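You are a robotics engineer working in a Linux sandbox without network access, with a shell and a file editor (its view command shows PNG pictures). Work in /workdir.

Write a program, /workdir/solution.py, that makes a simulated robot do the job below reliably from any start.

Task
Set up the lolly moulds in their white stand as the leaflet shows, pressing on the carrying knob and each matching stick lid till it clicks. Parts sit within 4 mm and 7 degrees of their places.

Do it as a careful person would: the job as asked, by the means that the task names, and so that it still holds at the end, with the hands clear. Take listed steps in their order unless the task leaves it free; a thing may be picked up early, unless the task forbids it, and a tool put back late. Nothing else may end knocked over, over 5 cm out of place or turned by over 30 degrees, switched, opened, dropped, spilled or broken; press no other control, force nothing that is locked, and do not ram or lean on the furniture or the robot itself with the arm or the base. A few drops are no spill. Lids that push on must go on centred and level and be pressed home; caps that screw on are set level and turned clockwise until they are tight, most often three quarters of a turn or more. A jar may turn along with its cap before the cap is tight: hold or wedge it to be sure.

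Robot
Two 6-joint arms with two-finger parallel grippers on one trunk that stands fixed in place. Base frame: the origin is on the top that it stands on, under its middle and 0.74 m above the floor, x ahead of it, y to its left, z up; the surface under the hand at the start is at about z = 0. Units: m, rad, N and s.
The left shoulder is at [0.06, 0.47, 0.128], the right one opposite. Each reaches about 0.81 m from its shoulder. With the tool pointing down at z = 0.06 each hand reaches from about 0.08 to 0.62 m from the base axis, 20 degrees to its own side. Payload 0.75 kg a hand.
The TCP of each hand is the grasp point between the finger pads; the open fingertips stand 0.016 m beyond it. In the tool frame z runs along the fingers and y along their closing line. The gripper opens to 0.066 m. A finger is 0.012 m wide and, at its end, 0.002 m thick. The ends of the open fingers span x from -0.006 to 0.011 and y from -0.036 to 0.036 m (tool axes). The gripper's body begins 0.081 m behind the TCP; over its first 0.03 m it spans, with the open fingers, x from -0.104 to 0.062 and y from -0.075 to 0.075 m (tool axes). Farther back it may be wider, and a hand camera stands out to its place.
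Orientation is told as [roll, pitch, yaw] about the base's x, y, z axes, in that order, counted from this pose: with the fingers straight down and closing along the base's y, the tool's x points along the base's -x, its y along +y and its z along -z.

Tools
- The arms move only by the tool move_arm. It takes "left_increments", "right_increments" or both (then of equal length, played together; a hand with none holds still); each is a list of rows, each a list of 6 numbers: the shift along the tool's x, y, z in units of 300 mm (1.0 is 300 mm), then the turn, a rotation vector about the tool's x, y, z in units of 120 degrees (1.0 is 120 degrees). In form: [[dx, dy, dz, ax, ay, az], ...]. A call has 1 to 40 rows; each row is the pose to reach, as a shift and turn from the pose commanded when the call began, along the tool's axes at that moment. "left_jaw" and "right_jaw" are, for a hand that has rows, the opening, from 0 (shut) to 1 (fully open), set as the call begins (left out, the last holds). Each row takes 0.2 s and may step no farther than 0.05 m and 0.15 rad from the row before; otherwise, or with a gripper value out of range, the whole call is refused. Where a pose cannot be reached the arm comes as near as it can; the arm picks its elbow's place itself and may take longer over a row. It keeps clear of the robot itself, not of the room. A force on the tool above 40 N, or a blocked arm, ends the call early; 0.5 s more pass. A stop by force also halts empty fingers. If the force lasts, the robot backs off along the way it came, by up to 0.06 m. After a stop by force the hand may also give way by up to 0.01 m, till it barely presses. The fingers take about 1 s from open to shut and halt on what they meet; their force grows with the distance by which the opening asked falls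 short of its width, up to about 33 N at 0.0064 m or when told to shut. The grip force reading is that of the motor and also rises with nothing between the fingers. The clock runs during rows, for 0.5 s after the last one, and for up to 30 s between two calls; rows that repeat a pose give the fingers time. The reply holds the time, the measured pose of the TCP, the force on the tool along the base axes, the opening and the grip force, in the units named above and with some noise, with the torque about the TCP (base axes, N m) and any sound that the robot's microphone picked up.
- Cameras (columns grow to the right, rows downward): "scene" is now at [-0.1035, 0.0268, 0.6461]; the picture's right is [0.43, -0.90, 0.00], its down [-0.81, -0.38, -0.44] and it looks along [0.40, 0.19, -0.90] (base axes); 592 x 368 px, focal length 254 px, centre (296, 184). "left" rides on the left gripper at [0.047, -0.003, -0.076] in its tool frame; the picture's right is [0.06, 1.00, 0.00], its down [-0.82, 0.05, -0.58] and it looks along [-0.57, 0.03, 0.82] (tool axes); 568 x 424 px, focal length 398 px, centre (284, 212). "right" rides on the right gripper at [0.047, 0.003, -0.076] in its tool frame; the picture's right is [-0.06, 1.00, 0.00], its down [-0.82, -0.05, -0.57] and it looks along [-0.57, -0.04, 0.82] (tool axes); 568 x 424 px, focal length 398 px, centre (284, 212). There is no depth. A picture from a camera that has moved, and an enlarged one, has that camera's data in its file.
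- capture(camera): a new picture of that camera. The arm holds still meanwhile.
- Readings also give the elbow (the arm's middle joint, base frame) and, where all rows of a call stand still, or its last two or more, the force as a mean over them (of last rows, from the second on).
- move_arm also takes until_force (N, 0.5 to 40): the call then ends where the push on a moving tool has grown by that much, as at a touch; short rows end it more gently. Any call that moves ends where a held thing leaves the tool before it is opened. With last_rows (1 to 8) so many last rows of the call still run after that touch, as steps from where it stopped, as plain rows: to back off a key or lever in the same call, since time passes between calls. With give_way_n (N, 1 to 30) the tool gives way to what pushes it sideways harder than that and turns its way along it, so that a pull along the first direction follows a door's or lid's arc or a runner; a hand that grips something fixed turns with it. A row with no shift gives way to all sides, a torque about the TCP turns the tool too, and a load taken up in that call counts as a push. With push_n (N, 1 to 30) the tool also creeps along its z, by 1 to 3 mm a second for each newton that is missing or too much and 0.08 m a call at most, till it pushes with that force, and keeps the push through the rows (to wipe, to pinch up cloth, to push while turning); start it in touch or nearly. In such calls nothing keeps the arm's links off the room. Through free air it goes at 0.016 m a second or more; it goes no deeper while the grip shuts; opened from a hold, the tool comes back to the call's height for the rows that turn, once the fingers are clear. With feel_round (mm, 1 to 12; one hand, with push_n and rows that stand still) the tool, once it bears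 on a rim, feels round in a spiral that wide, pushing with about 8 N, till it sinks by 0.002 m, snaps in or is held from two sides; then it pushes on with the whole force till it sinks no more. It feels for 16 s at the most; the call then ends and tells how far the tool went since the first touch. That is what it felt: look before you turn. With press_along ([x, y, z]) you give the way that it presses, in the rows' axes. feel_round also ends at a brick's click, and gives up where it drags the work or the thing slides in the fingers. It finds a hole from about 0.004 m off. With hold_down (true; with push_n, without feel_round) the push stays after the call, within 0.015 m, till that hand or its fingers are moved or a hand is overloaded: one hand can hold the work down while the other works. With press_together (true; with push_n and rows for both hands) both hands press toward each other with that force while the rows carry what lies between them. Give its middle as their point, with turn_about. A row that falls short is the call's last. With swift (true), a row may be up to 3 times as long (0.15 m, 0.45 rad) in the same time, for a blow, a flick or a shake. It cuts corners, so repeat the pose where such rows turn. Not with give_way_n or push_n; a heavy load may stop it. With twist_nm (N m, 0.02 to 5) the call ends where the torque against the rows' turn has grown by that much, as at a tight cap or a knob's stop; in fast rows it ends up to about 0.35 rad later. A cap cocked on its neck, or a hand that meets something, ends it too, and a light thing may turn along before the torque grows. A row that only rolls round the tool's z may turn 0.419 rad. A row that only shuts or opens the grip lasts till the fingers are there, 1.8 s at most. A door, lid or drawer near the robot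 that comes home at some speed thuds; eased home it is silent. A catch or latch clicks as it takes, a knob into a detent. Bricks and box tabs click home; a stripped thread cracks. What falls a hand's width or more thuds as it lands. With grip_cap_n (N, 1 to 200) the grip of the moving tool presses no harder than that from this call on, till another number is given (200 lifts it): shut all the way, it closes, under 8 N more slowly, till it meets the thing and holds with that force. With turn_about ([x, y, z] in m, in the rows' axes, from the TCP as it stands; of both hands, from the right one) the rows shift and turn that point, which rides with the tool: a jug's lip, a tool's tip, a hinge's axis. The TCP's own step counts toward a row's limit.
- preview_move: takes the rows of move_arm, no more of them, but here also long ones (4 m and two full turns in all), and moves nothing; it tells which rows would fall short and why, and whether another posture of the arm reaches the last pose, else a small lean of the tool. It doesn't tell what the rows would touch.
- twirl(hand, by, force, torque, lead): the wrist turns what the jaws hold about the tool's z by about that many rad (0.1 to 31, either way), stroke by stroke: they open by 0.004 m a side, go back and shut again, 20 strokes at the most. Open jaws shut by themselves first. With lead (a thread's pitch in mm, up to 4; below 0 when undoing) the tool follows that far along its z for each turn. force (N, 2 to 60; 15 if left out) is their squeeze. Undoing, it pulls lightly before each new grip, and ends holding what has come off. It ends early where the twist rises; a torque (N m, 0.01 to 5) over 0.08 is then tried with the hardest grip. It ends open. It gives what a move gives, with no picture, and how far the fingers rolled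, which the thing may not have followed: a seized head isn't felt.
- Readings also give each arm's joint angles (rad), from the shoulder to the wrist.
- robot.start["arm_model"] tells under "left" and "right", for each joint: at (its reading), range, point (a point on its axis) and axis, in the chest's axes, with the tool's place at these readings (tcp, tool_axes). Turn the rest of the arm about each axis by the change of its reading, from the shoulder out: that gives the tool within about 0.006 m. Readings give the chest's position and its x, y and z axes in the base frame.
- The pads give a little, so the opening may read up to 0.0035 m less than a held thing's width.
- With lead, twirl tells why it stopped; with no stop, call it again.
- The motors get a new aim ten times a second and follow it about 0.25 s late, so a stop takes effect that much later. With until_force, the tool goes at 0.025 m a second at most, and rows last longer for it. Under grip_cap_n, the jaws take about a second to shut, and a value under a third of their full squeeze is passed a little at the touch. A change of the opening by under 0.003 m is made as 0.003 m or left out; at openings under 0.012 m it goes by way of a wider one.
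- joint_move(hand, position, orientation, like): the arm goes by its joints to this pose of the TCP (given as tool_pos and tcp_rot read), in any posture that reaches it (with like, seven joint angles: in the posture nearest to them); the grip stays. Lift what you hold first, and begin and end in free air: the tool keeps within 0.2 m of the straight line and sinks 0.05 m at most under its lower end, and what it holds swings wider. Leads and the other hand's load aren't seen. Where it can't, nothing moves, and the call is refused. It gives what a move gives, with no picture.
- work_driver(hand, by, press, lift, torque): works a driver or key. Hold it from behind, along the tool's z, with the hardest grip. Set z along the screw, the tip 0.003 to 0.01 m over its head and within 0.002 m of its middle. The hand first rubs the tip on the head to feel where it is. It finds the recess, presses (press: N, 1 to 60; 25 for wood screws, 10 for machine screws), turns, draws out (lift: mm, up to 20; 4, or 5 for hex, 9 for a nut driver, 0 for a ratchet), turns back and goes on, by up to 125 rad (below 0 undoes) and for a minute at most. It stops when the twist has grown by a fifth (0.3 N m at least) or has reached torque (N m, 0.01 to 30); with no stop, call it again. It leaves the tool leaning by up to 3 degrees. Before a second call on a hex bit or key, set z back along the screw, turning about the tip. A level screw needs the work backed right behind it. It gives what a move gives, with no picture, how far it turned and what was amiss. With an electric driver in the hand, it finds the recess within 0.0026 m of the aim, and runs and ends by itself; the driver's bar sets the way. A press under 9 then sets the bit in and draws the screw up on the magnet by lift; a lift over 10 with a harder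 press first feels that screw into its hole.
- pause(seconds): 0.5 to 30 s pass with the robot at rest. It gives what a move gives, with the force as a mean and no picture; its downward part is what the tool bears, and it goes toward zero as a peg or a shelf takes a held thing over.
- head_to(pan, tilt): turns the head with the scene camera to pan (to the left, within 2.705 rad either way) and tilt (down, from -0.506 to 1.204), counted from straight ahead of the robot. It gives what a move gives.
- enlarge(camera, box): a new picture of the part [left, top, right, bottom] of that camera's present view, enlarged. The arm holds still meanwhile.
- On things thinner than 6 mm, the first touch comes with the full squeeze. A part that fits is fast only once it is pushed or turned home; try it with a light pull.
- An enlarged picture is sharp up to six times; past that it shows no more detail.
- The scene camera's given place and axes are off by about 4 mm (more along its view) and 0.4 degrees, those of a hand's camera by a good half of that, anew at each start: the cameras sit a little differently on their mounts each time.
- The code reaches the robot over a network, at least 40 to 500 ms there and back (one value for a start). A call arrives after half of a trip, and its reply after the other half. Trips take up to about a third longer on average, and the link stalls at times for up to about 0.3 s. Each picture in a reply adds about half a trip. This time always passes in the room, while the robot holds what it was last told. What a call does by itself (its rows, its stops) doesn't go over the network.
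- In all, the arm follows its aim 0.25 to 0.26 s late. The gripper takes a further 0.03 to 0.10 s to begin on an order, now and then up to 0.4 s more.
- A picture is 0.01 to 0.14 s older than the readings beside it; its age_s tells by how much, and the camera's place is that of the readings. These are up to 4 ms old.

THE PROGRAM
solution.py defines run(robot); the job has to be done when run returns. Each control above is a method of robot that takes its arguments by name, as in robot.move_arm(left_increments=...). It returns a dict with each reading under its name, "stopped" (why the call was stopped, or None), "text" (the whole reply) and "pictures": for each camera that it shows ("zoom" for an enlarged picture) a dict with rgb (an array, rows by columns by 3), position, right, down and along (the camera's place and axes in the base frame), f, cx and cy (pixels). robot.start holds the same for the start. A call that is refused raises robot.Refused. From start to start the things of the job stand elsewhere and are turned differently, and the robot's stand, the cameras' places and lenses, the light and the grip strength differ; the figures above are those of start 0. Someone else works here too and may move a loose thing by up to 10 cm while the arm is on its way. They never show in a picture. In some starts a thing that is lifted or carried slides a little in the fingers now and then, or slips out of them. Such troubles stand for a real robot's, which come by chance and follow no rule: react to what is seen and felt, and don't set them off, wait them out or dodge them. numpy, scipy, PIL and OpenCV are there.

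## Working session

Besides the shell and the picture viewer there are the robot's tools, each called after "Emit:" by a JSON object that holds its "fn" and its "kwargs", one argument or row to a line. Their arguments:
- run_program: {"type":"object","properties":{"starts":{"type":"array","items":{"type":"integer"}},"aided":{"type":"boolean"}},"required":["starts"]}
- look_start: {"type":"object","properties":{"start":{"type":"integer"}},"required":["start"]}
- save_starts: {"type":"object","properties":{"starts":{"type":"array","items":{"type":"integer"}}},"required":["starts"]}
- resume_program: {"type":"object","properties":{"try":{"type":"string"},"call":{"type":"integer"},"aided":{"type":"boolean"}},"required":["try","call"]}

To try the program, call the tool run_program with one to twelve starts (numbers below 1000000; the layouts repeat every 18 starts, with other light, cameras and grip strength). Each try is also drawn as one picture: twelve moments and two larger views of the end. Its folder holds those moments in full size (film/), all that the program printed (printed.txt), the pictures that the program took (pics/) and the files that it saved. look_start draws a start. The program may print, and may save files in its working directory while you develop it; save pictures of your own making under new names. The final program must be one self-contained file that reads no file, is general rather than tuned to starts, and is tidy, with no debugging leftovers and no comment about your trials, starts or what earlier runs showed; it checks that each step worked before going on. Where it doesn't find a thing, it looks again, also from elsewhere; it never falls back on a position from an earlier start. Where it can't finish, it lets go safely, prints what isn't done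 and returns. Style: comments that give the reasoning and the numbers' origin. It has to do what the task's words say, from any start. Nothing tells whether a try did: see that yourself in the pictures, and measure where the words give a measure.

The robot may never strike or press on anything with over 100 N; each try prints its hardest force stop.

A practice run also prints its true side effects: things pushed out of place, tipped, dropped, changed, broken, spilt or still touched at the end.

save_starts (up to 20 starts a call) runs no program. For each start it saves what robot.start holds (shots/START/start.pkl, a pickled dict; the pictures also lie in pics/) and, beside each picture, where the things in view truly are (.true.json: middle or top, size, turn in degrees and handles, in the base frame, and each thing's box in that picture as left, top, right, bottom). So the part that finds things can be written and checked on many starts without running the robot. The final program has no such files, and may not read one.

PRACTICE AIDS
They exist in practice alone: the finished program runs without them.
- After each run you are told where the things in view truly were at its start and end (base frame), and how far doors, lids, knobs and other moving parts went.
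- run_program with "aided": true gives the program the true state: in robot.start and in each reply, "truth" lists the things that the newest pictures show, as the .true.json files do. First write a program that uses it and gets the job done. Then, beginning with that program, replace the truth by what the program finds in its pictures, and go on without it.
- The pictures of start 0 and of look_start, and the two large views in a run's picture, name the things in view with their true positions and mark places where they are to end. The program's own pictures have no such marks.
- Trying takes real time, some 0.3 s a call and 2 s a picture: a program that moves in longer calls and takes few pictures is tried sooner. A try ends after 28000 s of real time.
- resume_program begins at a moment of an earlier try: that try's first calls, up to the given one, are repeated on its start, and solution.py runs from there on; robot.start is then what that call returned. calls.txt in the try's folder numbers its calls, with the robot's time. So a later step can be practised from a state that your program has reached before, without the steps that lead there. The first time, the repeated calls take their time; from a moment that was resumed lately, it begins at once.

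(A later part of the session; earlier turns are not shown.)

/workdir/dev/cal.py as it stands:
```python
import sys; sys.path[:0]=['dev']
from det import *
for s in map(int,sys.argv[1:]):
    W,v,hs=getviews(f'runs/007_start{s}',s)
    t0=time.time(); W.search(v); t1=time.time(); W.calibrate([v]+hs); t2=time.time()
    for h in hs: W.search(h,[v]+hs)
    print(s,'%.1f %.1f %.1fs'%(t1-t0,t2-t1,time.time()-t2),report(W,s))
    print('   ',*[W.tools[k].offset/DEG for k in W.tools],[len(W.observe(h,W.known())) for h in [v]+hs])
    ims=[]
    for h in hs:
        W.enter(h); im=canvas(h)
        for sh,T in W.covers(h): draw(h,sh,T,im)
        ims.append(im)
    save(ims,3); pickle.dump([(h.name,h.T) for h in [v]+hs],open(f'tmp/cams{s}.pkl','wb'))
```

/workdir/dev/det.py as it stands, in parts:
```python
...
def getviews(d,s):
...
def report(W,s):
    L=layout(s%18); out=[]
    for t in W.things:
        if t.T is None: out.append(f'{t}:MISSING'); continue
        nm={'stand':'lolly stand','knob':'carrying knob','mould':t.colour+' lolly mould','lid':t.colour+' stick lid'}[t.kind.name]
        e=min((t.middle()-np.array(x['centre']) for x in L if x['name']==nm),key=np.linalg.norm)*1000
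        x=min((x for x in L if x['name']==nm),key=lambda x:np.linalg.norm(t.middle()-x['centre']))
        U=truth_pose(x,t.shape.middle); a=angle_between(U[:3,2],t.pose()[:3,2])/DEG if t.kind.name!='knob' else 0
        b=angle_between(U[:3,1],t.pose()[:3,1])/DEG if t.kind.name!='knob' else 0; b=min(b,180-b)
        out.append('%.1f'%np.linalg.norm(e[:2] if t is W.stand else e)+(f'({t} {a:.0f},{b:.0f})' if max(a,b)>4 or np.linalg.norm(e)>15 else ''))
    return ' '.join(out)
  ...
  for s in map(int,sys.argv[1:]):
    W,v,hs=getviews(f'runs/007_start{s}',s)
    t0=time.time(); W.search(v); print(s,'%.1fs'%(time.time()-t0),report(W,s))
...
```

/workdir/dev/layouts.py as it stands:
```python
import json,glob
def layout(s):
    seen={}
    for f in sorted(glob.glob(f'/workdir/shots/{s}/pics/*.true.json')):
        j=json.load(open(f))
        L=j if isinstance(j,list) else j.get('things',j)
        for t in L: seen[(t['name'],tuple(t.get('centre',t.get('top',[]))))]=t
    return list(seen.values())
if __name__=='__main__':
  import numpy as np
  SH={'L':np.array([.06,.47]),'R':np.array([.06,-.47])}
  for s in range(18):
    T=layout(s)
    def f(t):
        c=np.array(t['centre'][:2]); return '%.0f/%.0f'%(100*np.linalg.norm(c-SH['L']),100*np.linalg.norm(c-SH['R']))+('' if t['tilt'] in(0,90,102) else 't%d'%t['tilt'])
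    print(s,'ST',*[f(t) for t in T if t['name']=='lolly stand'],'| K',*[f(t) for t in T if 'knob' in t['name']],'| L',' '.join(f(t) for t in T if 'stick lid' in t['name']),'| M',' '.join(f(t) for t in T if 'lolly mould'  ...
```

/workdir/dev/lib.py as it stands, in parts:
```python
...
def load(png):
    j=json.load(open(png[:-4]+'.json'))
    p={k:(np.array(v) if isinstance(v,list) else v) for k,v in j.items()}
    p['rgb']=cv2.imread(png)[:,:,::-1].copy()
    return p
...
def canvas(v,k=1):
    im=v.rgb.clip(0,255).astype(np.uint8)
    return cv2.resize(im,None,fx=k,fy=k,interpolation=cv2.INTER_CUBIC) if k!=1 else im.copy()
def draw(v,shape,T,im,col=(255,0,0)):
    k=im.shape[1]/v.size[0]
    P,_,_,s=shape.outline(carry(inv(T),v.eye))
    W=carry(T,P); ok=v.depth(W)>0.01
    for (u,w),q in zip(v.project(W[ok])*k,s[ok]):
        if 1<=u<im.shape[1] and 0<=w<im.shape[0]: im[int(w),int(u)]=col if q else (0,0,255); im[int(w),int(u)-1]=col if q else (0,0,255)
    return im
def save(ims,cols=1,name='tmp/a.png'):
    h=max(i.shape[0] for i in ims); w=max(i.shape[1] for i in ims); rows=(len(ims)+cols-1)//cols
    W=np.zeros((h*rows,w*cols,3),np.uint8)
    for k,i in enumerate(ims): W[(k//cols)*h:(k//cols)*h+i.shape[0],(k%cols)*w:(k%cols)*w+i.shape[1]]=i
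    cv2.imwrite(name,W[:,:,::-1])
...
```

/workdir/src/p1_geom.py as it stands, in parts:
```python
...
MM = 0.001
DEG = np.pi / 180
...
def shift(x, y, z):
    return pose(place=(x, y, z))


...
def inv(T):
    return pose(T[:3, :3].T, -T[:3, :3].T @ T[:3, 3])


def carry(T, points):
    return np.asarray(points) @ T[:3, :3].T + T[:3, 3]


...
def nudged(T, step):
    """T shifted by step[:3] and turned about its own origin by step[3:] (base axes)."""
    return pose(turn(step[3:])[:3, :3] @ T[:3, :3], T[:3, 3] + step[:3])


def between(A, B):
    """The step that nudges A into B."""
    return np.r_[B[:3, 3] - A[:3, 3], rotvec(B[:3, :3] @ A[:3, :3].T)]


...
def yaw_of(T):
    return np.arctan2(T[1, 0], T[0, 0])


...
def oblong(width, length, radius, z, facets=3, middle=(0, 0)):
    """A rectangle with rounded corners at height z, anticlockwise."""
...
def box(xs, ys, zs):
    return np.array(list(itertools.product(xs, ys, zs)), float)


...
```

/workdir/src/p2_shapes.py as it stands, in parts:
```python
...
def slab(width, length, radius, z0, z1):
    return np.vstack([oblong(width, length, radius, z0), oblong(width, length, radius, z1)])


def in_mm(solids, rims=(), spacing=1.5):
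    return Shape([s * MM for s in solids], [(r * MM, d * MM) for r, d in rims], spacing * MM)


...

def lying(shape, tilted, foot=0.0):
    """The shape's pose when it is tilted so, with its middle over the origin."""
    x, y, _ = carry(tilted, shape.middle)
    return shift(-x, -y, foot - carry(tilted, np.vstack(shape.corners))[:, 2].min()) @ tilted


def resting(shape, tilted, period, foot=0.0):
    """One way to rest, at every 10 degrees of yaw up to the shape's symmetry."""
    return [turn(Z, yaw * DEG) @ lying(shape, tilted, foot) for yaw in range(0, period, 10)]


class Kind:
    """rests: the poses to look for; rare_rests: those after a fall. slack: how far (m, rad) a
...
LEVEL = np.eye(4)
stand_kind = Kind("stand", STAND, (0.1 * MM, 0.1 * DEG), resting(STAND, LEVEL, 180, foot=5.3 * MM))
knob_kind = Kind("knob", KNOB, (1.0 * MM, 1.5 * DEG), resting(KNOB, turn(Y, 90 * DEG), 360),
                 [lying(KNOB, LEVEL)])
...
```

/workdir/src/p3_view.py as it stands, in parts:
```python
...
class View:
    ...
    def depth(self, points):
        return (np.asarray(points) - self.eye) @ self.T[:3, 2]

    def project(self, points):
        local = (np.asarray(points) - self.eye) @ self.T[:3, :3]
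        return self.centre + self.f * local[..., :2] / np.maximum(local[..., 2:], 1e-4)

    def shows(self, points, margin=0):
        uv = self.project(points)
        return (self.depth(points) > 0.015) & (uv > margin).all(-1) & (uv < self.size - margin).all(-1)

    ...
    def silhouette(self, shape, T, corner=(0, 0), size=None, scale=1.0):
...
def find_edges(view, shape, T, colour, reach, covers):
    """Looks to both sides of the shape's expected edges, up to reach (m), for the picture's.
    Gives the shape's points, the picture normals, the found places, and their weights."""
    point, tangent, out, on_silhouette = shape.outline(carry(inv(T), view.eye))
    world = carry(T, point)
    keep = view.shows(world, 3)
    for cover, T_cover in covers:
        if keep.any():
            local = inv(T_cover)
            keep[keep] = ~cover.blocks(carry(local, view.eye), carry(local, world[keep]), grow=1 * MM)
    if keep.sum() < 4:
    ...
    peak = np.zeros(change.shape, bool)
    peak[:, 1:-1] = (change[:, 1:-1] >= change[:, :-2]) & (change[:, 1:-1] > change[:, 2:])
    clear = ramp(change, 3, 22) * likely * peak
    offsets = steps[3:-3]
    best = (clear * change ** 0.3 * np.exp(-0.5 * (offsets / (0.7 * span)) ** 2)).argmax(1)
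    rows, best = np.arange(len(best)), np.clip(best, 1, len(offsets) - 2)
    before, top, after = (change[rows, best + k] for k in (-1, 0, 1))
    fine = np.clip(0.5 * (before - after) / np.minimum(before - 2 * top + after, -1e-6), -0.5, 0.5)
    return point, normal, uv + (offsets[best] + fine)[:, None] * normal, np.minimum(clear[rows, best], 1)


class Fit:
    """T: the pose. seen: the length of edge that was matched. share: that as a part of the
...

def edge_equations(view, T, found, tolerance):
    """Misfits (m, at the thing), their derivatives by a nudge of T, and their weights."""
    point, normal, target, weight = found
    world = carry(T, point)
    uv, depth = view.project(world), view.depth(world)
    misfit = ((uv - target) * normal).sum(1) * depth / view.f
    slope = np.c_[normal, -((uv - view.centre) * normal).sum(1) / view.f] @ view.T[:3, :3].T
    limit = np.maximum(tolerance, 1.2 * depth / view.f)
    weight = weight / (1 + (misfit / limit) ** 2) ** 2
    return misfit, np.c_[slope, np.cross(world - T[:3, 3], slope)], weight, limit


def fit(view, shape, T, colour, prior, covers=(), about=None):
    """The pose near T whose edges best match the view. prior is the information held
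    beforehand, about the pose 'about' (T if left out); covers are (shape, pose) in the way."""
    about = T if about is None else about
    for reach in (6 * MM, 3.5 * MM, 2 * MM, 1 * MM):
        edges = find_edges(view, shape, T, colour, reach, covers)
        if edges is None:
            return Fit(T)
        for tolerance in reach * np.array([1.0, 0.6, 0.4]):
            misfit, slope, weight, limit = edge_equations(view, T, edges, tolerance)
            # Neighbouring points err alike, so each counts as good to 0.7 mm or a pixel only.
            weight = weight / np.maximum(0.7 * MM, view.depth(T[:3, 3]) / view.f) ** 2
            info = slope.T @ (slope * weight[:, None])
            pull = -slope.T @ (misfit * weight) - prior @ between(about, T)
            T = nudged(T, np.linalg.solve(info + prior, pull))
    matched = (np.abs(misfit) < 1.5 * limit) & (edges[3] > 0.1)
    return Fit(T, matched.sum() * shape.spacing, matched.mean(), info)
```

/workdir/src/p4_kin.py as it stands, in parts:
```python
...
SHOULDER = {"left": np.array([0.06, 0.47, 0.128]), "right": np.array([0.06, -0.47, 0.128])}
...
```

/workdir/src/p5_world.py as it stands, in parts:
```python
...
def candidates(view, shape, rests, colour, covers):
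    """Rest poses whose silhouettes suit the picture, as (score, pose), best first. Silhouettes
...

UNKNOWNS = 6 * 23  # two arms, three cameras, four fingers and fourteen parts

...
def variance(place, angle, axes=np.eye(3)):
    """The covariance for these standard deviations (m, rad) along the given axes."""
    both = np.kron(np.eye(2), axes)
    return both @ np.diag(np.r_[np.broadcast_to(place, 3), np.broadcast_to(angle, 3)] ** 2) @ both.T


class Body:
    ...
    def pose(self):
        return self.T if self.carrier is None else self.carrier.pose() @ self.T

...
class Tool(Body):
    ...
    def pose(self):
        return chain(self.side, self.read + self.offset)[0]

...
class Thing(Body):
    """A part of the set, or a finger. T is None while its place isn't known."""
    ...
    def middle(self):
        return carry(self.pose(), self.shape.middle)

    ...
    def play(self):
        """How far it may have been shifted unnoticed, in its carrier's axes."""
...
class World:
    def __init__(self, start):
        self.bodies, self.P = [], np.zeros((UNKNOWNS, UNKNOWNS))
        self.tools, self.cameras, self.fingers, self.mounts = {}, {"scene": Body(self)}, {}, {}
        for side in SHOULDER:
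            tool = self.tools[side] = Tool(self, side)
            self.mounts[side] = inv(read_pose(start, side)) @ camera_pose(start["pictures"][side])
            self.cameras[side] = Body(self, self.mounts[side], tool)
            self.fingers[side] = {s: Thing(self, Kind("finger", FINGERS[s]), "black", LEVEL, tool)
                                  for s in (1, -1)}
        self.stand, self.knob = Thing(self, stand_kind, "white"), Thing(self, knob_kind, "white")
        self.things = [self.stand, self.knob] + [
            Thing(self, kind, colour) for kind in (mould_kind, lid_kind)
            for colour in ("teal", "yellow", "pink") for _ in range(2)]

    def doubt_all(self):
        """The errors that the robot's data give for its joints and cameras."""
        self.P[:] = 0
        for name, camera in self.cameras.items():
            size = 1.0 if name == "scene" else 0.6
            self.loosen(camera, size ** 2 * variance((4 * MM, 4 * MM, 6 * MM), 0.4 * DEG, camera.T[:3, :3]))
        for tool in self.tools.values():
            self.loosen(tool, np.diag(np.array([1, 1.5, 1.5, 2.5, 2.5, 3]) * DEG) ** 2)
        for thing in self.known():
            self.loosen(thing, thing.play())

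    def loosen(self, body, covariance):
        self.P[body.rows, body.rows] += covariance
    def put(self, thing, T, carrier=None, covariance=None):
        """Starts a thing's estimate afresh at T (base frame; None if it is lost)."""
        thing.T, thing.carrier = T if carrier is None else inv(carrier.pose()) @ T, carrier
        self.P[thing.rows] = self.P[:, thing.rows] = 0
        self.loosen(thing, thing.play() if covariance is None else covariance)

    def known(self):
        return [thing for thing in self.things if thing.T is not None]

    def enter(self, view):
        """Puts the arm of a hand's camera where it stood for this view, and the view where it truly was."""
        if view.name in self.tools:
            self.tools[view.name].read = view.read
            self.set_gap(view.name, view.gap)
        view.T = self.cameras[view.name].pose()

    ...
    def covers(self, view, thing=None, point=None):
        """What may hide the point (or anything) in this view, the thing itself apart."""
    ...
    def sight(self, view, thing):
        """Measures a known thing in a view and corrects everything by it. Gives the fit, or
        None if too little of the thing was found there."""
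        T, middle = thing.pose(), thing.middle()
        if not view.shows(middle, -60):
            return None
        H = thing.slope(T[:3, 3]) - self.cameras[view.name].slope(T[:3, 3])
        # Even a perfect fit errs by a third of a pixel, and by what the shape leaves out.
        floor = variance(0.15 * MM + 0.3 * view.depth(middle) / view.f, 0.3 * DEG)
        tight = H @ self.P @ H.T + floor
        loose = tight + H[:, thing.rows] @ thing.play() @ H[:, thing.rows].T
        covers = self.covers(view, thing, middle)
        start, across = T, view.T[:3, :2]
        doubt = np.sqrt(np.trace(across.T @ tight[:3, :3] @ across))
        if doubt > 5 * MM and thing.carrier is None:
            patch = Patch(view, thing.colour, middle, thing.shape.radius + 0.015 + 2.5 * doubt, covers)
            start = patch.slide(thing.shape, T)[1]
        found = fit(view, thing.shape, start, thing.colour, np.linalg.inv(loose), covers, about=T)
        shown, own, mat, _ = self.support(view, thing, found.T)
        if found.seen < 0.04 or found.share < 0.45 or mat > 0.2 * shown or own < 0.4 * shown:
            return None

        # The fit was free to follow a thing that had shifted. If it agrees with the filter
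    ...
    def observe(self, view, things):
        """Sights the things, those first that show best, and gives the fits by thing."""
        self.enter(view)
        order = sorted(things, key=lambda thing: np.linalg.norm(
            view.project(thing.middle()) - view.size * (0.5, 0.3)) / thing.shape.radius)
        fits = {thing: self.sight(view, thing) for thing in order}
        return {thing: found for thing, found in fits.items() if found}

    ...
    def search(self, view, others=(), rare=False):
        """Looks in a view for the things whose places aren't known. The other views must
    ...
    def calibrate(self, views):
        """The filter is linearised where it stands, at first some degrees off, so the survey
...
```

```bash
cd /workdir && python3 - <<'E'
s=open('src/p5_world.py').read()
s=s.replace('''            self.loosen(thing, thing.play())

    def loosen''','''            self.loosen(thing, thing.play() + variance((0.05, 0.05, 0), 0))

    def loosen''')
s=s.replace("if doubt > 5 * MM and thing.carrier is None:","if doubt > 5 * MM and thing.carrier is None and view.name in self.tools:")
open('src/p5_world.py','w').write(s)
E
(python3 dev/cal.py 0 1 2 3 4 > tmp/o1 2>&1 &  python3 dev/cal.py 5 6 7 8 > tmp/o2 2>&1; wait); cat tmp/o1 tmp/o2 | grep -v '^  '
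```

```text
0 8.8 1.9 0.0s 1.4 0.8 2.7 2.5 4.6 3.6 3.7 5.0 3.1 3.3 1.1 4.2 0.9 3.3
1 11.3 1.8 0.0s 4.1 7.3 2.6 6.0 5.0 6.0 3.4 3.1 6.3 7.3(teal lid 1,4) 9.3(yellow lid 6,8) 7.4 6.7 6.2(pink lid 1,23)
2 11.5 1.7 0.0s 4.3 6.0 8.7 10.5 7.9 11.4 6.9 7.8 5.8 8.0 4.2 8.1(yellow lid 4,3) 5.1 6.0
3 10.1 1.7 0.0s 3.3 5.1 4.0 3.6 3.0 2.0 3.5 5.7 4.4 4.0 3.5 4.8 6.8 4.7
4 9.4 1.9 0.0s 4.1 7.1 5.8 5.2 5.9 6.3 5.9 7.1 7.2 6.0 6.3 5.0 9.3 7.7
5 9.3 1.9 0.0s 1.3 2.0 2.9 3.0 2.7 4.3 5.0 3.4 2.3 2.9 1.8 2.7 1.8 3.4
6 11.0 1.8 0.0s 6.2 6.3 3.4 2.8 3.8 2.6 3.1 7.3 8.4 9.5 8.8 9.6 6.1 7.5
7 9.7 1.7 0.0s 5.6 7.4 2.3 2.9 4.4 1.5 4.5 3.7 7.9 6.1 4.9 7.2(yellow lid 7,5) 7.7 6.2
8 10.5 1.3 0.5s 6.2 5.9 7.1 7.4 6.7 7.5 7.6(pink mould 1,5) 6.7 5.4 5.1 5.9(yellow lid 39,39) 5.8(yellow lid 41,41) 6.3 8.2(pink lid 3,11)
```

```bash
cd /workdir && python3 - <<'E'
s=open('src/p5_world.py').read()
s=s.replace('''        # Even a perfect fit errs by a third of a pixel, and by what the shape leaves out.
        floor = variance(0.15 * MM + 0.3 * view.depth(middle) / view.f, 0.3 * DEG)
''','''        # Even a perfect fit errs by a third of a pixel, and by what the shape leaves out. In
        # the thing's apparent size, that is an error of depth.
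        sideways, ray = 0.15 * MM + 0.3 * view.depth(middle) / view.f, middle - view.eye
        floor = variance(sideways, sideways / thing.shape.radius)
        floor[:3, :3] += np.outer(ray, ray) * (2 * sideways / thing.shape.radius) ** 2
''')
open('src/p5_world.py','w').write(s)
s=open('dev/cal.py').read()
s=s.replace("t0=time.time(); W.search(v);","""t0=time.time()
    if os.path.exists(f'tmp/found{s}.pkl'):
        for t,T in zip(W.things,pickle.load(open(f'tmp/found{s}.pkl','rb'))):
            if T is not None: W.put(t,T)
    else: W.search(v); pickle.dump([t.T for t in W.things],open(f'tmp/found{s}.pkl','wb'))
    pass;""")
s=s.replace("    print('   ',*[W.tools","    if 0: print('   ',*[W.tools")
s+='''    L=layout(s); E=np.array([min((t.middle()-np.array(x['centre']) for x in L),key=np.linalg.norm) for t in W.known()])[1:]; Pn=np.array([t.middle() for t in W.known()])[1:]
    c=(Pn-Pn.mean(0))[:,:2]; print('      mean',E.mean(0)*1000,'scale %%: %.2f'%(100*(c*E[:,:2]).sum()/(c*c).sum()),'sd',np.sqrt(np.diag(W.P)[W.stand.rows])[:2]*1000)
'''
open('dev/cal.py','w').write(s)
E
(python3 dev/cal.py 0 1 2 3 4 > tmp/o1 2>&1 &  python3 dev/cal.py 5 6 7 8 > tmp/o2 2>&1; wait); cat tmp/o1 tmp/o2 
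```

```text
0 9.9 1.8 0.0s 2.9 3.0 3.1 4.6 4.0 4.2 5.6 6.6 1.9 1.7 2.5 3.7 1.5 2.6
      mean [ 2.6   0.35 -0.68] scale %: 0.79 sd [1.61 1.25]
1 11.6 1.9 0.0s 4.4 6.5 2.8 5.2 5.4 4.4 3.1 4.1 6.2 6.0 9.1(yellow lid 6,11) 6.4 6.4 5.6(pink lid 1,21)
      mean [-5.15 -0.02 -0.67] scale %: 0.23 sd [1.1 1.4]
2 11.4 1.8 0.0s 0.9 4.0 3.4 4.8 3.2 6.2(yellow mould 1,5) 1.9 2.7 3.0 3.7 5.9 3.1 4.9 6.1
      mean [ 0.23 -1.82 -0.82] scale %: 0.36 sd [1.12 1.04]
3 10.7 2.1 0.0s 4.9 7.1 4.6 5.4 4.4 4.2 4.5 6.7 5.7 5.6 6.6 6.2 5.6(pink lid 1,5) 6.4
      mean [-5.28 -0.98 -0.47] scale %: 0.56 sd [0.98 1.25]
4 9.4 2.0 0.0s 2.9 5.3 2.9 2.6 3.9 4.0 3.4 6.5 5.3 4.1 5.8 4.5 6.5 4.9
      mean [ 4.01  0.08 -0.84] scale %: 0.68 sd [1.88 1.32]
5 10.7 2.0 0.0s 0.5 1.8 0.8 0.6 0.9 1.0 2.4 1.0 0.6(teal lid 1,5) 0.7 1.3 1.4 1.5 1.7
      mean [ 0.38 -0.43 -0.23] scale %: 0.22 sd [1.65 1.22]
6 10.8 1.7 0.0s 2.9 3.1 0.8 1.5 1.7 3.5 2.4 3.9 5.1 7.7 6.4 7.3 3.7 6.5
      mean [-1.64 -1.43 -1.07] scale %: 0.87 sd [1.27 1.42]
7 10.2 1.8 0.0s 7.8 9.8 4.8 6.2 7.2 4.3 6.9 6.7 9.4 8.0 6.9 9.5 9.3 8.2
      mean [-7.19 -1.11 -0.73] scale %: 0.54 sd [1.39 1.32]
8 11.7 1.7 0.6s 6.6 9.2 7.8 7.3 7.5 7.0 8.6 7.2 7.0 7.2 8.0(yellow lid 39,39) 8.0(yellow lid 41,41) 7.3 8.3(pink lid 3,11)
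      mean [-7.41 -0.29 -0.84] scale %: 0.14 sd [1.24 1.07]
```

```bash
cd /workdir && cat > tmp/t.py <<'E'
import sys; sys.path[:0]=['dev']
from det import *
for s in (7,8):
  for mode in ('free','truth'):
    W,v,hs=getviews(f'runs/007_start{s}',s)
    L=layout(s)
    for t,T in zip(W.things,pickle.load(open(f'tmp/found{s}.pkl','rb'))):
        if T is not None: W.put(t,T)
    def err(t): return min((t.middle()-np.array(x['centre']) for x in L),key=np.linalg.norm)
    W.calibrate([v]+hs)
    if mode=='truth':
      for it in range(2):
        W.doubt_all()
        for t in W.known():
            e=err(t); e[2]=0; W.put(t,shift(*-e)@t.T); W.P[t.rows.start,t.rows.start]=W.P[t.rows.start+1,t.rows.start+1]=(0.5*MM)**2
        sc=W.cameras['scene']
        for h in hs: 
            W.observe(h,W.fingers[h.name].values()); fs=W.observe(h,W.known())
    print(s,mode,*[W.tools[k].offset/DEG for k in W.tools],np.mean([err(t) for t in W.known()],0)*1000)
    for k in SHOULDER: print('   ',between(W.mounts[k],W.cameras[k].T)*[1000,1000,1000,57,57,57],np.sqrt(np.diag(W.P)[W.tools[k].rows])/DEG)
    for h in hs:
        W.enter(h); o=[]
        for t in W.known():
            if h.shows(t.middle()):
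                f=fit(h,t.shape,t.pose(),t.colour,np.linalg.inv(variance(2*MM,2*DEG)),W.covers(h,t,t.middle()))
                if f.seen>0.2: o.append(h.T[:3,:3].T@between(t.pose(),f.T)[:3]*1000)
        print('      ',h.name,*[np.round(x,1) for x in o])
E
python3 tmp/t.py
```

```text
7 free [-0.51 -0.05 -0.1  -0.42  1.66 -0.92] [-0.75 -0.78  0.86  2.53  2.16  3.05] [-7.23 -1.12 -0.52]
    [-0.97 -1.11 -1.28  0.35  0.23  0.18] [0.2  0.31 0.43 0.17 0.25 0.24]
    [ 1.07  0.7  -0.68  0.11 -0.11 -0.05] [0.29 0.4  0.61 0.35 0.41 0.28]
       left [ 0.2 -0.1  0.7] [ 0.5 -0.8  2.9] [-0.4  0.1 -0.6] [-0.6 -0.5  0.9] [-0.2 -0.1  0.7]
       left [-0.5  0.5 -1.4] [ 0.3  0.1 -0.3]
       left [ 0.4 -0.2  1.8] [ 0.7 -0.8  1.3] [-0.5  0.1 -0.1]
       right [ 0.2 -0.4  0.4] [0.6 0.2 1.9]
       right [ 0.9 -0.7  2.6] [-0.4 -0.2  0.5]
       right [-0.   0.1 -0.5] [-0.2 -0.2  1.8]
7 truth [ 0.41  1.05 -1.36 -0.31  2.01 -0.57] [-0.72  0.78 -1.36  1.6   2.72  2.66] [-0.02  0.03 -0.27]
    [-0.94 -0.56 -1.38  0.62  0.25  0.35] [0.11 0.19 0.26 0.1  0.19 0.2 ]
    [ 0.82 -0.09 -1.09 -0.28  0.15 -0.27] [0.26 0.31 0.53 0.25 0.39 0.24]
       left [ 0.3 -0.4 -0.8] [ 0.6 -0.9  1.8] [ 0.9 -0.2  0.3] [-0.3 -0.4  0.5] [ 0.1 -0.2  0.7]
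       left [-0.1 -0.3  0.5] [ 0.1 -0.1  1.1]
       left [ 0.5 -0.2  2.2] [ 0.2 -0.4  0.9] [-0.2  0.1  1.1]
       right [ 0.6 -0.8  0.9] [0.1 0.  0.3]
       right [ 0.3 -0.8  2.1] [-0.5 -0.1  0.2]
       right [-0.1  0.7 -0.4] [-0.3 -0.3  2.8]
8 free [ 0.92 -0.19 -0.06 -1.99  2.28 -2.76] [ 0.41 -3.15  3.37  3.57 -2.09  3.07] [-7.39 -0.59 -0.17]
    [ 0.79  1.17 -5.99 -0.01  0.38 -0.16] [0.17 0.33 0.43 0.18 0.24 0.24]
    [-2.18 -1.4   2.89  0.13 -0.13 -0.04] [0.22 0.46 0.57 0.24 0.33 0.31]
       left [ 1.3 -0.2 -1.9] [-0.2 -0.8  2.3] [-0.2  0.6 -0.7]
       left
       left [-0.2 -1.   3.9] [-0.6  0.3  3.6] [0.6 0.1 0.4] [-0.2  0.3 -0.1]
       right [-0.2 -0.1  1.1]
       right [ 0.9  0.7 -1.8]
       right [-0.6 -0.   0.3] [0.3 0.2 3.7] [-0.5 -0.3  0.9] [ 0.3 -0.2  1. ]
8 truth [ 1.33  1.01 -1.54 -1.58  2.74 -2.23] [-0.25 -1.92  1.74  3.31 -1.59  2.67] [-0.15 -0.22  0.25]
    [ 0.72  1.55 -6.04  0.23  0.45 -0.1 ] [0.12 0.25 0.32 0.11 0.22 0.2 ]
    [-2.11 -2.1   2.9  -0.21 -0.18 -0.26] [0.19 0.37 0.5  0.16 0.34 0.25]
       left [ 1.5 -0.7 -3.5] [ 0.  -1.2  0.3] [ 0.9 -0.6  0.6]
       left
       left [-0.6 -1.   4.7] [0.8 1.3 5.1] [ 1.1 -0.1  1.3] [-0.6  0.6  0.3]
       right [ 0.4 -0.4  0.6]
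       right [ 0.8  0.6 -1.4]
       right [-1.3  0.6  0.3] [-0.2 -0.   3.6] [-0.6 -0.5  1.8] [ 0.6 -0.   0.8]
```

```bash
cd /workdir && python3 - <<'E'
s=open('src/p3_view.py').read()
s=s.replace('''    Gives the shape's points, the picture normals, the found places, and their weights."""''','''    Gives the shape's points, the picture normals, the found places, their weights, and which
    of them lie on the silhouette."""''')
s=s.replace('''    return point, normal, uv + (offsets[best] + fine)[:, None] * normal, np.minimum(clear[rows, best], 1)
''','''    places = uv + (offsets[best] + fine)[:, None] * normal
    return point, normal, places, np.minimum(clear[rows, best], 1), on_silhouette
''')
s=s[:s.index('def edge_equations(')]+'''def fit(view, shape, T, colour, prior, covers=(), about=None):
    """The pose near T whose edges best match the view. prior is the information held
    beforehand, about the pose 'about' (T if left out); covers are (shape, pose) in the way."""
    about, swell = T if about is None else about, 0.0
    for reach in (6 * MM, 3.5 * MM, 2 * MM, 1 * MM):
        edges = find_edges(view, shape, T, colour, reach, covers)
        if edges is None:
            return Fit(T)
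        point, normal, place, clarity, on_silhouette = edges
        for tolerance in reach * np.array([1.0, 0.6, 0.4]):
            world = carry(T, point)
            uv, pixel = view.project(world), view.depth(world) / view.f
            misfit = (((uv - place) * normal).sum(1) + swell * on_silhouette) * pixel
            limit = np.maximum(tolerance, 1.2 * pixel)
            # Neighbouring points err alike, so each counts as good to 0.7 mm or a pixel only.
            weight = clarity / (1 + (misfit / limit) ** 2) ** 2 / np.maximum(0.7 * MM, pixel) ** 2
            push = np.c_[normal, -((uv - view.centre) * normal).sum(1) / view.f] @ view.T[:3, :3].T
            # Blur makes a silhouette swell or shrink by half a pixel: the seventh unknown.
            slope = np.c_[push, np.cross(world - T[:3, 3], push), on_silhouette * pixel]
            info, pull = slope.T @ (slope * weight[:, None]), -slope.T @ (misfit * weight)
            info[6, 6] += 1 / 0.5 ** 2
            pull -= np.r_[prior @ between(about, T), swell / 0.5 ** 2]
            step = np.linalg.solve(info + np.pad(prior, (0, 1)), pull)
            T, swell = nudged(T, step[:6]), swell + step[6]
    matched = (np.abs(misfit) < 1.5 * limit) & (clarity > 0.1)
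    info = info[:6, :6] - np.outer(info[:6, 6], info[6, :6]) / info[6, 6]
    result=Fit(T, matched.sum() * shape.spacing, matched.mean(), info); result.swell=swell; return result
'''
open('src/p3_view.py','w').write(s)
E
sed -i 's/o.append(h.T\[:3,:3\].T@between(t.pose(),f.T)\[:3\]\*1000)/o.append(np.r_[h.T[:3,:3].T@between(t.pose(),f.T)[:3]*1000,f.swell])/' tmp/t.py; python3 tmp/t.py | grep -A8 truth;  (python3 dev/cal.py 0 1 2 3 4 > tmp/o1 2>&1 &  python3 dev/cal.py 5 6 7 8 > tmp/o2 2>&1; wait); cat tmp/o1 tmp/o2 | grep mean
```

```text
7 truth [ 0.45  1.   -1.3  -0.35  1.95 -0.54] [-0.84  1.19 -1.97  1.7   3.1   2.74] [-0.05  0.02 -0.15]
    [-0.96 -0.54 -1.41  0.62  0.27  0.35] [0.11 0.19 0.26 0.1  0.2  0.2 ]
    [ 0.82 -0.34 -1.06 -0.41  0.15 -0.33] [0.22 0.28 0.5  0.22 0.38 0.24]
       left [ 0.2 -0.4 -0.7  0.1] [ 0.7 -1.3  2.9  0.2] [ 3.2 -1.2  4.8  0.4] [-0.2 -0.3  0.2 -0. ] [ 0.1 -0.3 -0.2 -0.1]
       left [-0.1 -0.3  0.5 -0. ] [-0.1 -0.1  0.3 -0.1]
       left [ 0.2 -0.1  1.  -0.7] [ 1.1 -0.7  2.3  0. ] [-0.2  0.2  1.  -0. ]
       right [ 0.6 -0.7 -0.4 -0.1] [ 0.2  0.3  0.5 -0. ]
       right [-0.1 -1.1  1.3  0.1] [-0.5 -0.3  0.3 -0.1]
       right [-0.2  0.9 -0.4  0.1] [ 0.1  0.2  0.5 -0.3]
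--
8 truth [ 1.34  1.34 -1.79 -1.62  2.89 -2.28] [-0.54 -1.84  1.73  3.55 -1.55  2.34] [-0.18 -0.18  0.02]
    [ 0.78  1.69 -6.03  0.25  0.41 -0.03] [0.12 0.25 0.32 0.11 0.23 0.2 ]
    [-2.11 -1.91  2.91 -0.11 -0.18 -0.2 ] [0.19 0.37 0.51 0.16 0.35 0.26]
       left [ 1.1 -0.9 -2.8  0.1] [-0.  -1.8  3.2  0.4] [ 0.7  0.5 -0.9  0.4]
       left
       left [-0.5 -1.2  5.1 -0.1] [ 0.5  1.   2.7 -0.4] [ 0.5 -0.6 -0.5 -0.5] [-0.1  0.5  0.7 -0.1]
       right [ 0.7 -0.2 -0.2  0. ]
       right [ 0.3  0.7 -0.6  0.2]
       right [-0.4  0.2 -0.3 -0.7] [-0.2 -0.4  3.5 -0. ] [-0.   0.3 -0.4 -0.3] [ 0.9 -0.1  1.6  0.1]
      mean [ 2.8   1.62 -0.58] scale %: 0.50 sd [1.62 1.26]
      mean [-5.11  0.54 -0.65] scale %: 0.44 sd [1.1  1.36]
      mean [-0.05 -0.74 -0.98] scale %: 0.10 sd [1.16 1.05]
      mean [-4.6  -1.19 -0.22] scale %: 0.57 sd [0.99 1.25]
      mean [ 4.74  0.12 -0.65] scale %: 0.54 sd [1.88 1.32]
      mean [ 0.95 -0.12 -0.26] scale %: 0.16 sd [1.67 1.25]
      mean [-4.48 -0.22 -0.82] scale %: 0.29 sd [1.39 1.71]
      mean [-7.73  0.08 -1.04] scale %: 0.53 sd [1.35 1.28]
      mean [-6.65  0.2  -0.78] scale %: -0.12 sd [1.23 1.1 ]
```

```bash
cd /workdir && cat > dev/holder.py <<'E'
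import sys; sys.path[:0]=['dev']
from det import *
def mk(p):
    W_,L_,top,th,fl,wall,inset,sw,sl,pitch,wd=p
    return in_mm([slab(W_,L_,4,top-th,top),slab(W_,L_,4,0,fl)]+[box((-wd/2,wd/2),(s*(L_/2-inset),s*(L_/2-inset-wall)),(fl,top-th)) for s in(1,-1)],
      [(oblong(sw,sl,0,top,middle=(0,pitch*k)),0) for k in np.arange(6)-2.5]+[(oblong(W_,L_,4,top),0)],spacing=3)
p=[72,276,70,8,12,8,0,40,22,43,72]
if len(sys.argv)>1: p=list(map(float,sys.argv[1].split(',')))
H=mk(p); ims=[]
for s,ks in ((8,(0,4)),(4,(2,6)),(0,(5,6))):
    W,v,hs=getviews(f'runs/007_start{s}',s)
    for t,T in zip(W.things,pickle.load(open(f'tmp/found{s}.pkl','rb'))):
        if T is not None: W.put(t,T)
    vs=[v]+hs; W.calibrate(vs)
    hd=Thing(W,Kind('holder',H,(0.1*MM,0.1*DEG)),'wood') if 0 else None
    K=Kind('holder',H,(0.1*MM,0.1*DEG),resting(H,LEVEL,180))
    W.enter(v); best=max((fit(v,H,T,'wood',np.linalg.inv(variance((.005,.005,1e-4),(1e-3,1e-3,.1))),W.covers(v)) for _,T in candidates(v,H,K.rests,'wood',W.covers(v))[:10]),key=lambda f:f.share)
    print(s,best.T[:3,3],yaw_of(best.T)/DEG,best.share)
    for k in ks:
        h=vs[k]; W.enter(h); im=(255*(canvas(h,2)/255.)**0.7).astype(np.uint8); draw(h,H,best.T,im)
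        c=np.clip(h.project(best.T[:3,3]+[0,0,.03])*2,(300,280),h.size*2-(300,280)).astype(int); ims.append(im[c[1]-280:c[1]+280,c[0]-300:c[0]+300])
save(ims,3)
E
python3 dev/holder.py
```

```text
8 [ 0.27 -0.12 -0.  ] 89.60673633065547 0.9309262166405023
4 [ 0.36 -0.02 -0.  ] 90.28385113487681 0.9893778452200304
0 [ 0.36  0.02 -0.  ] 88.62484270476972 0.9802731411229135
```

View /workdir/tmp/a.png

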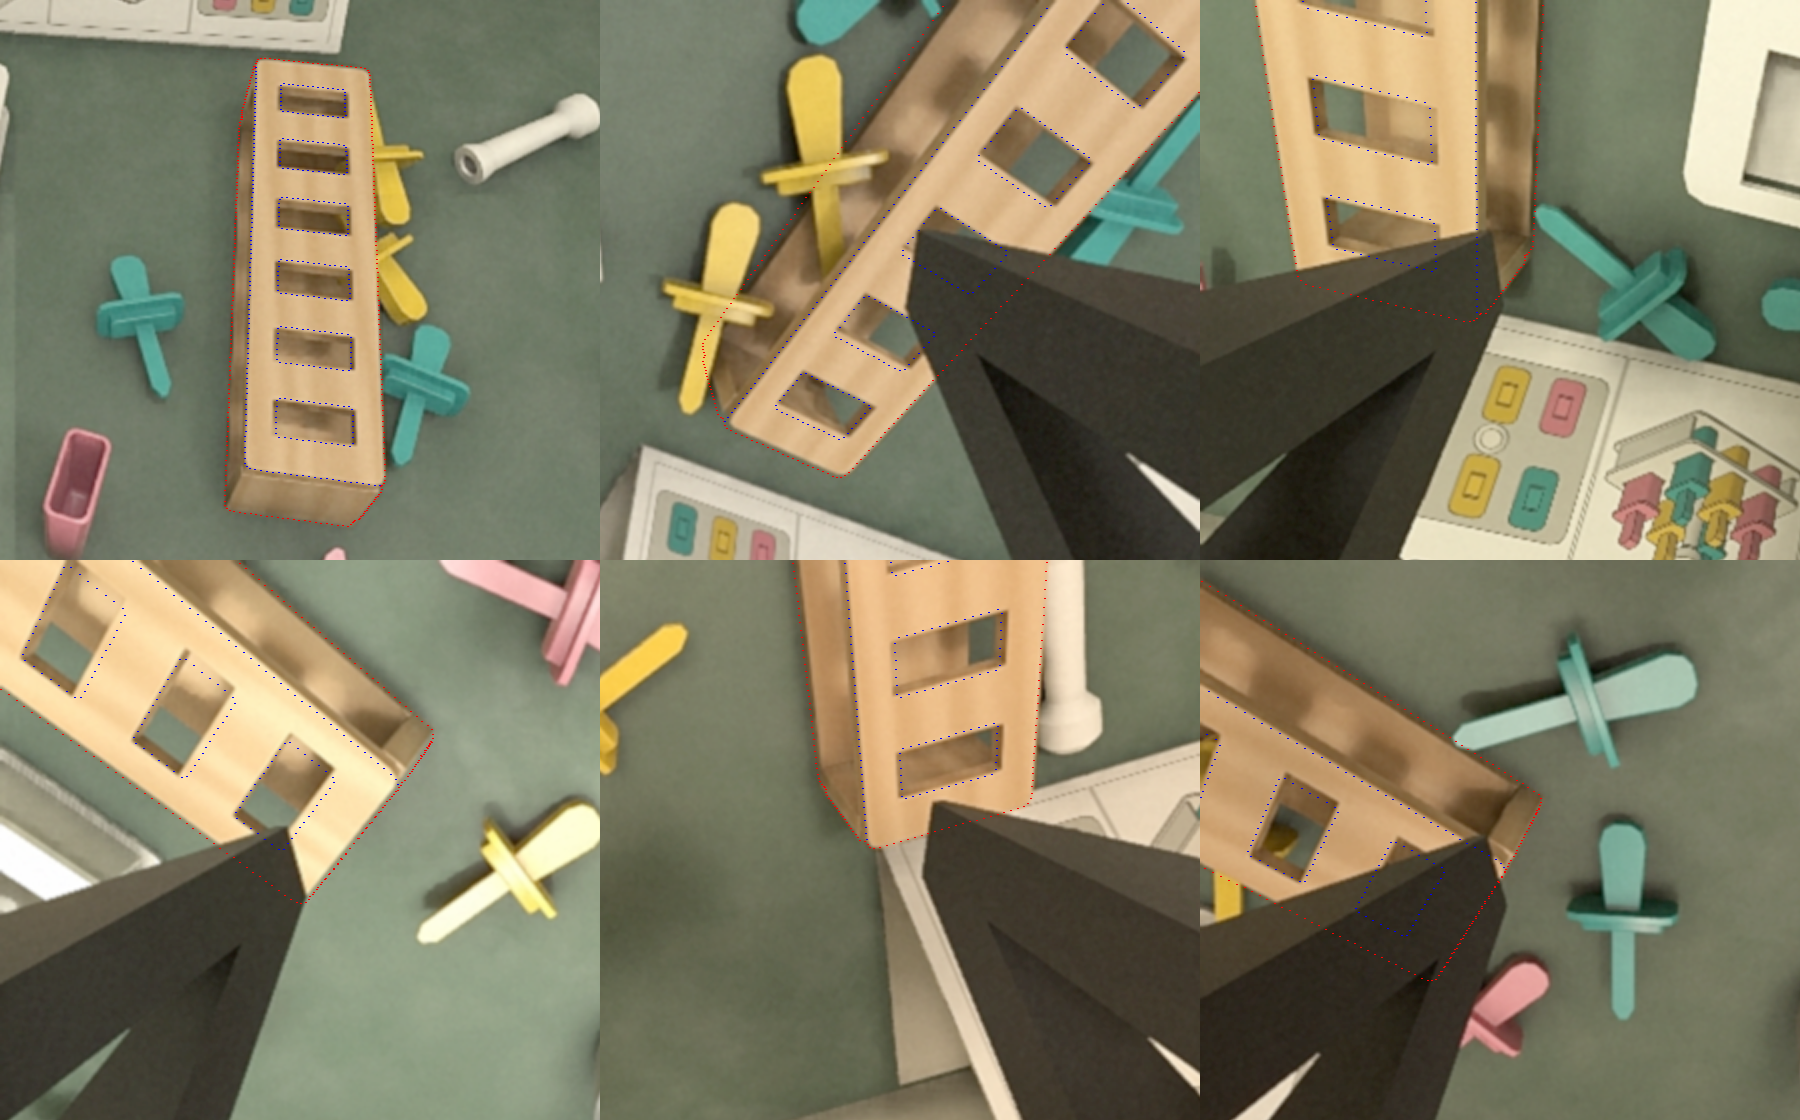

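```bash
cd /workdir && sed -i 's/result.swell=swell;/result.swell=swell; result.cost=(clarity*np.minimum(np.abs(misfit)\/(1.2*MM),1)**2).sum()\/clarity.sum();/' src/p3_view.py && cat > tmp/t.py <<'E'
import sys; sys.path[:0]=['dev']
from det import *
def mk(p):
    W_,L_,r,sw,sl,pitch=p; top=70; th=8; fl=8; wall=8; inset=0; wd=W_-2*r
    return in_mm([slab(W_,L_,r,top-th,top),slab(W_,L_,r,0,fl)]+[box((-wd/2,wd/2),(s*(L_/2-inset),s*(L_/2-inset-wall)),(fl,top-th)) for s in(1,-1)],
      [(oblong(sw,sl,0,top,middle=(0,pitch*k)),0) for k in np.arange(6)-2.5]+[(oblong(W_,L_,r,top),0)],spacing=3)
p=np.array([72,276,4,40,22,43.]); H=mk(p); D=[]
for s in (0,2,4,5,7):
    W,v,hs=getviews(f'runs/007_start{s}',s)
    for t,T in zip(W.things,pickle.load(open(f'tmp/found{s}.pkl','rb'))):
        if T is not None: W.put(t,T)
    vs=[v]+hs; W.calibrate(vs)
    W.enter(v); best=max((fit(v,H,T,'wood',np.linalg.inv(variance((.005,.005,1e-4),(1e-3,1e-3,.1))),W.covers(v)) for _,T in candidates(v,H,resting(H,LEVEL,180),'wood',W.covers(v))[:10]),key=lambda f:f.share)
    for h in vs:
        W.enter(h); c=[x for x in W.covers(h) if x[0] in FINGERS.values()]; f=fit(h,H,best.T,'wood',np.linalg.inv(variance(2*MM,.5*DEG)),c)
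        if f.seen>0.8: D.append((h,f.T,c))
def cost(p):
    H=mk(p); return np.mean([fit(h,H,T,'wood',np.linalg.inv(variance(1*MM,.3*DEG)),c).cost for h,T,c in D])
b=cost(p); print(len(D),b)
for st in (1,1,.5,.3):
    for i in range(6):
        for sg in (1,-1):
            while True:
                q=p.copy(); q[i]+=sg*st*(0.4 if i==5 else 1); c=cost(q) if q[2]>0.5 else 9
                if c<b: b,p=c,q
                else: break
    print(p,b)
E
python3 tmp/t.py
```

```text
5 0.3871737801336327
[ 72. 279.   5.  34.  25.  43.] 0.1257493756864191
[ 73. 281.   6.  34.  25.  43.] 0.07943171374612765
[ 73.5 281.    6.   33.5  25.   43. ] 0.07905280945946522
[ 73.5 281.    6.   33.8  25.   43. ] 0.07886464729603895
```

```bash
cd /workdir && python3 - <<'E'
s=open('src/p3_view.py').read()
a=s.index("    result=Fit(T, matched")
s=s[:a]+"    return Fit(T, matched.sum() * shape.spacing, matched.mean(), info)\n"
open('src/p3_view.py','w').write(s)
s=open('src/p2_shapes.py').read()
s=s.replace('''

def lying(''','''
# The wooden drying holder: top, floor and end walls. Lids stand in it or poke into its open sides.
HOLDER = in_mm([slab(72, 276, 4, 62, 70), slab(72, 276, 4, 0, 8),
                box((-33, 33), (-138, -130), (8, 62)), box((-33, 33), (130, 138), (8, 62))],
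               [(oblong(72, 276, 4, 70), 0)], spacing=4)


def lying(''')
s=s.replace('''knob_kind =''','''holder_kind = Kind("holder", HOLDER, (0.3 * MM, 0.3 * DEG), resting(HOLDER, LEVEL, 180))
knob_kind =''')
open('src/p2_shapes.py','w').write(s)
s=open('src/p5_world.py').read()
s=s.replace("UNKNOWNS = 6 * 23  # two arms, three cameras, four fingers and fourteen parts","UNKNOWNS = 6 * 24  # two arms, three cameras, four fingers, the holder and fourteen parts")
s=s.replace('''        self.things = [self.stand, self.knob] + [
            Thing(self, kind, colour) for kind in (mould_kind, lid_kind)
            for colour in ("teal", "yellow", "pink") for _ in range(2)]''','''        self.holder = Thing(self, holder_kind, "wood")
        self.things = [self.stand, self.holder, self.knob] + [
            Thing(self, kind, colour) for kind in (mould_kind, lid_kind)
            for colour in ("teal", "yellow", "pink") for _ in range(2)]''')
open('src/p5_world.py','w').write(s)
s=open('dev/det.py').read()
s=s.replace("nm={'stand'","""if t.kind.name=='holder':
            out.append('H(%.0f,%.0f)'%tuple(t.middle()[:2]*1000)); continue
        nm={'stand'""")
open('dev/det.py','w').write(s)
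E
rm tmp/found*.pkl; sed -i 's/for t in W.known()\])\[1:\]/for t in W.known()])[2:]/g' dev/cal.py; (python3 dev/cal.py 0 1 2 3 4 > tmp/o1 2>&1 &  python3 dev/cal.py 5 6 7 8 > tmp/o2 2>&1; wait); cat tmp/o1 tmp/o2 | grep -v mean
```

```text
0 10.6 1.7 0.0s 3.0 H(360,24) 2.4 3.6 4.0 4.6 4.6 6.1 5.8 0.9 2.4 2.1 5.0 3.9(pink lid 6,4) 1.4
1 11.0 1.6 0.0s 3.5 H(286,-199) 4.2 4.9 3.1 3.9 3.7 3.8 3.5 4.1 3.5 2.8 3.2 2.9 4.1
2 12.1 1.7 0.0s 1.6 H(305,25) 5.4 5.8 7.8 8.8 5.2 3.7 5.2 2.7 5.5 6.7 4.9(yellow lid 7,4) 5.3 7.2
3 9.9 1.7 0.0s 5.2 H(308,-203) 7.7 2.8 5.0 4.1 4.9 1.3 5.3 6.4 6.4 6.3 7.8 6.1 5.3
4 10.6 1.9 0.0s 3.0 H(366,-22) 5.7 3.2 2.8 3.8 3.4 2.5 5.0 5.0 3.8 5.2 4.1 7.5 4.4
5 10.7 1.8 0.0s 1.6 H(352,-37) 2.5 1.8 2.5 2.1 2.7 4.0 2.5 3.3 2.7(teal lid 3,6) 2.5 2.4 3.2 3.4
6 10.6 1.4 0.4s 5.5 H(301,-173) 5.1 2.1 0.9 3.5 1.6 0.7 2.6 7.4 10.1 8.5 9.4 6.6 pink lid:MISSING
7 10.6 1.7 0.0s 7.5 H(359,29) 9.0 5.4 6.3 7.3 4.2 7.0 6.6 9.2 7.6 6.9 9.1 8.8 8.1
8 10.9 1.5 0.0s 5.6 H(267,-124) 6.2 6.6 6.3 5.9 6.1 7.0 5.5 5.2 4.4 5.3(yellow lid 41,40) 6.2(yellow lid 39,38) 4.7 6.8(pink lid 0,7)
```

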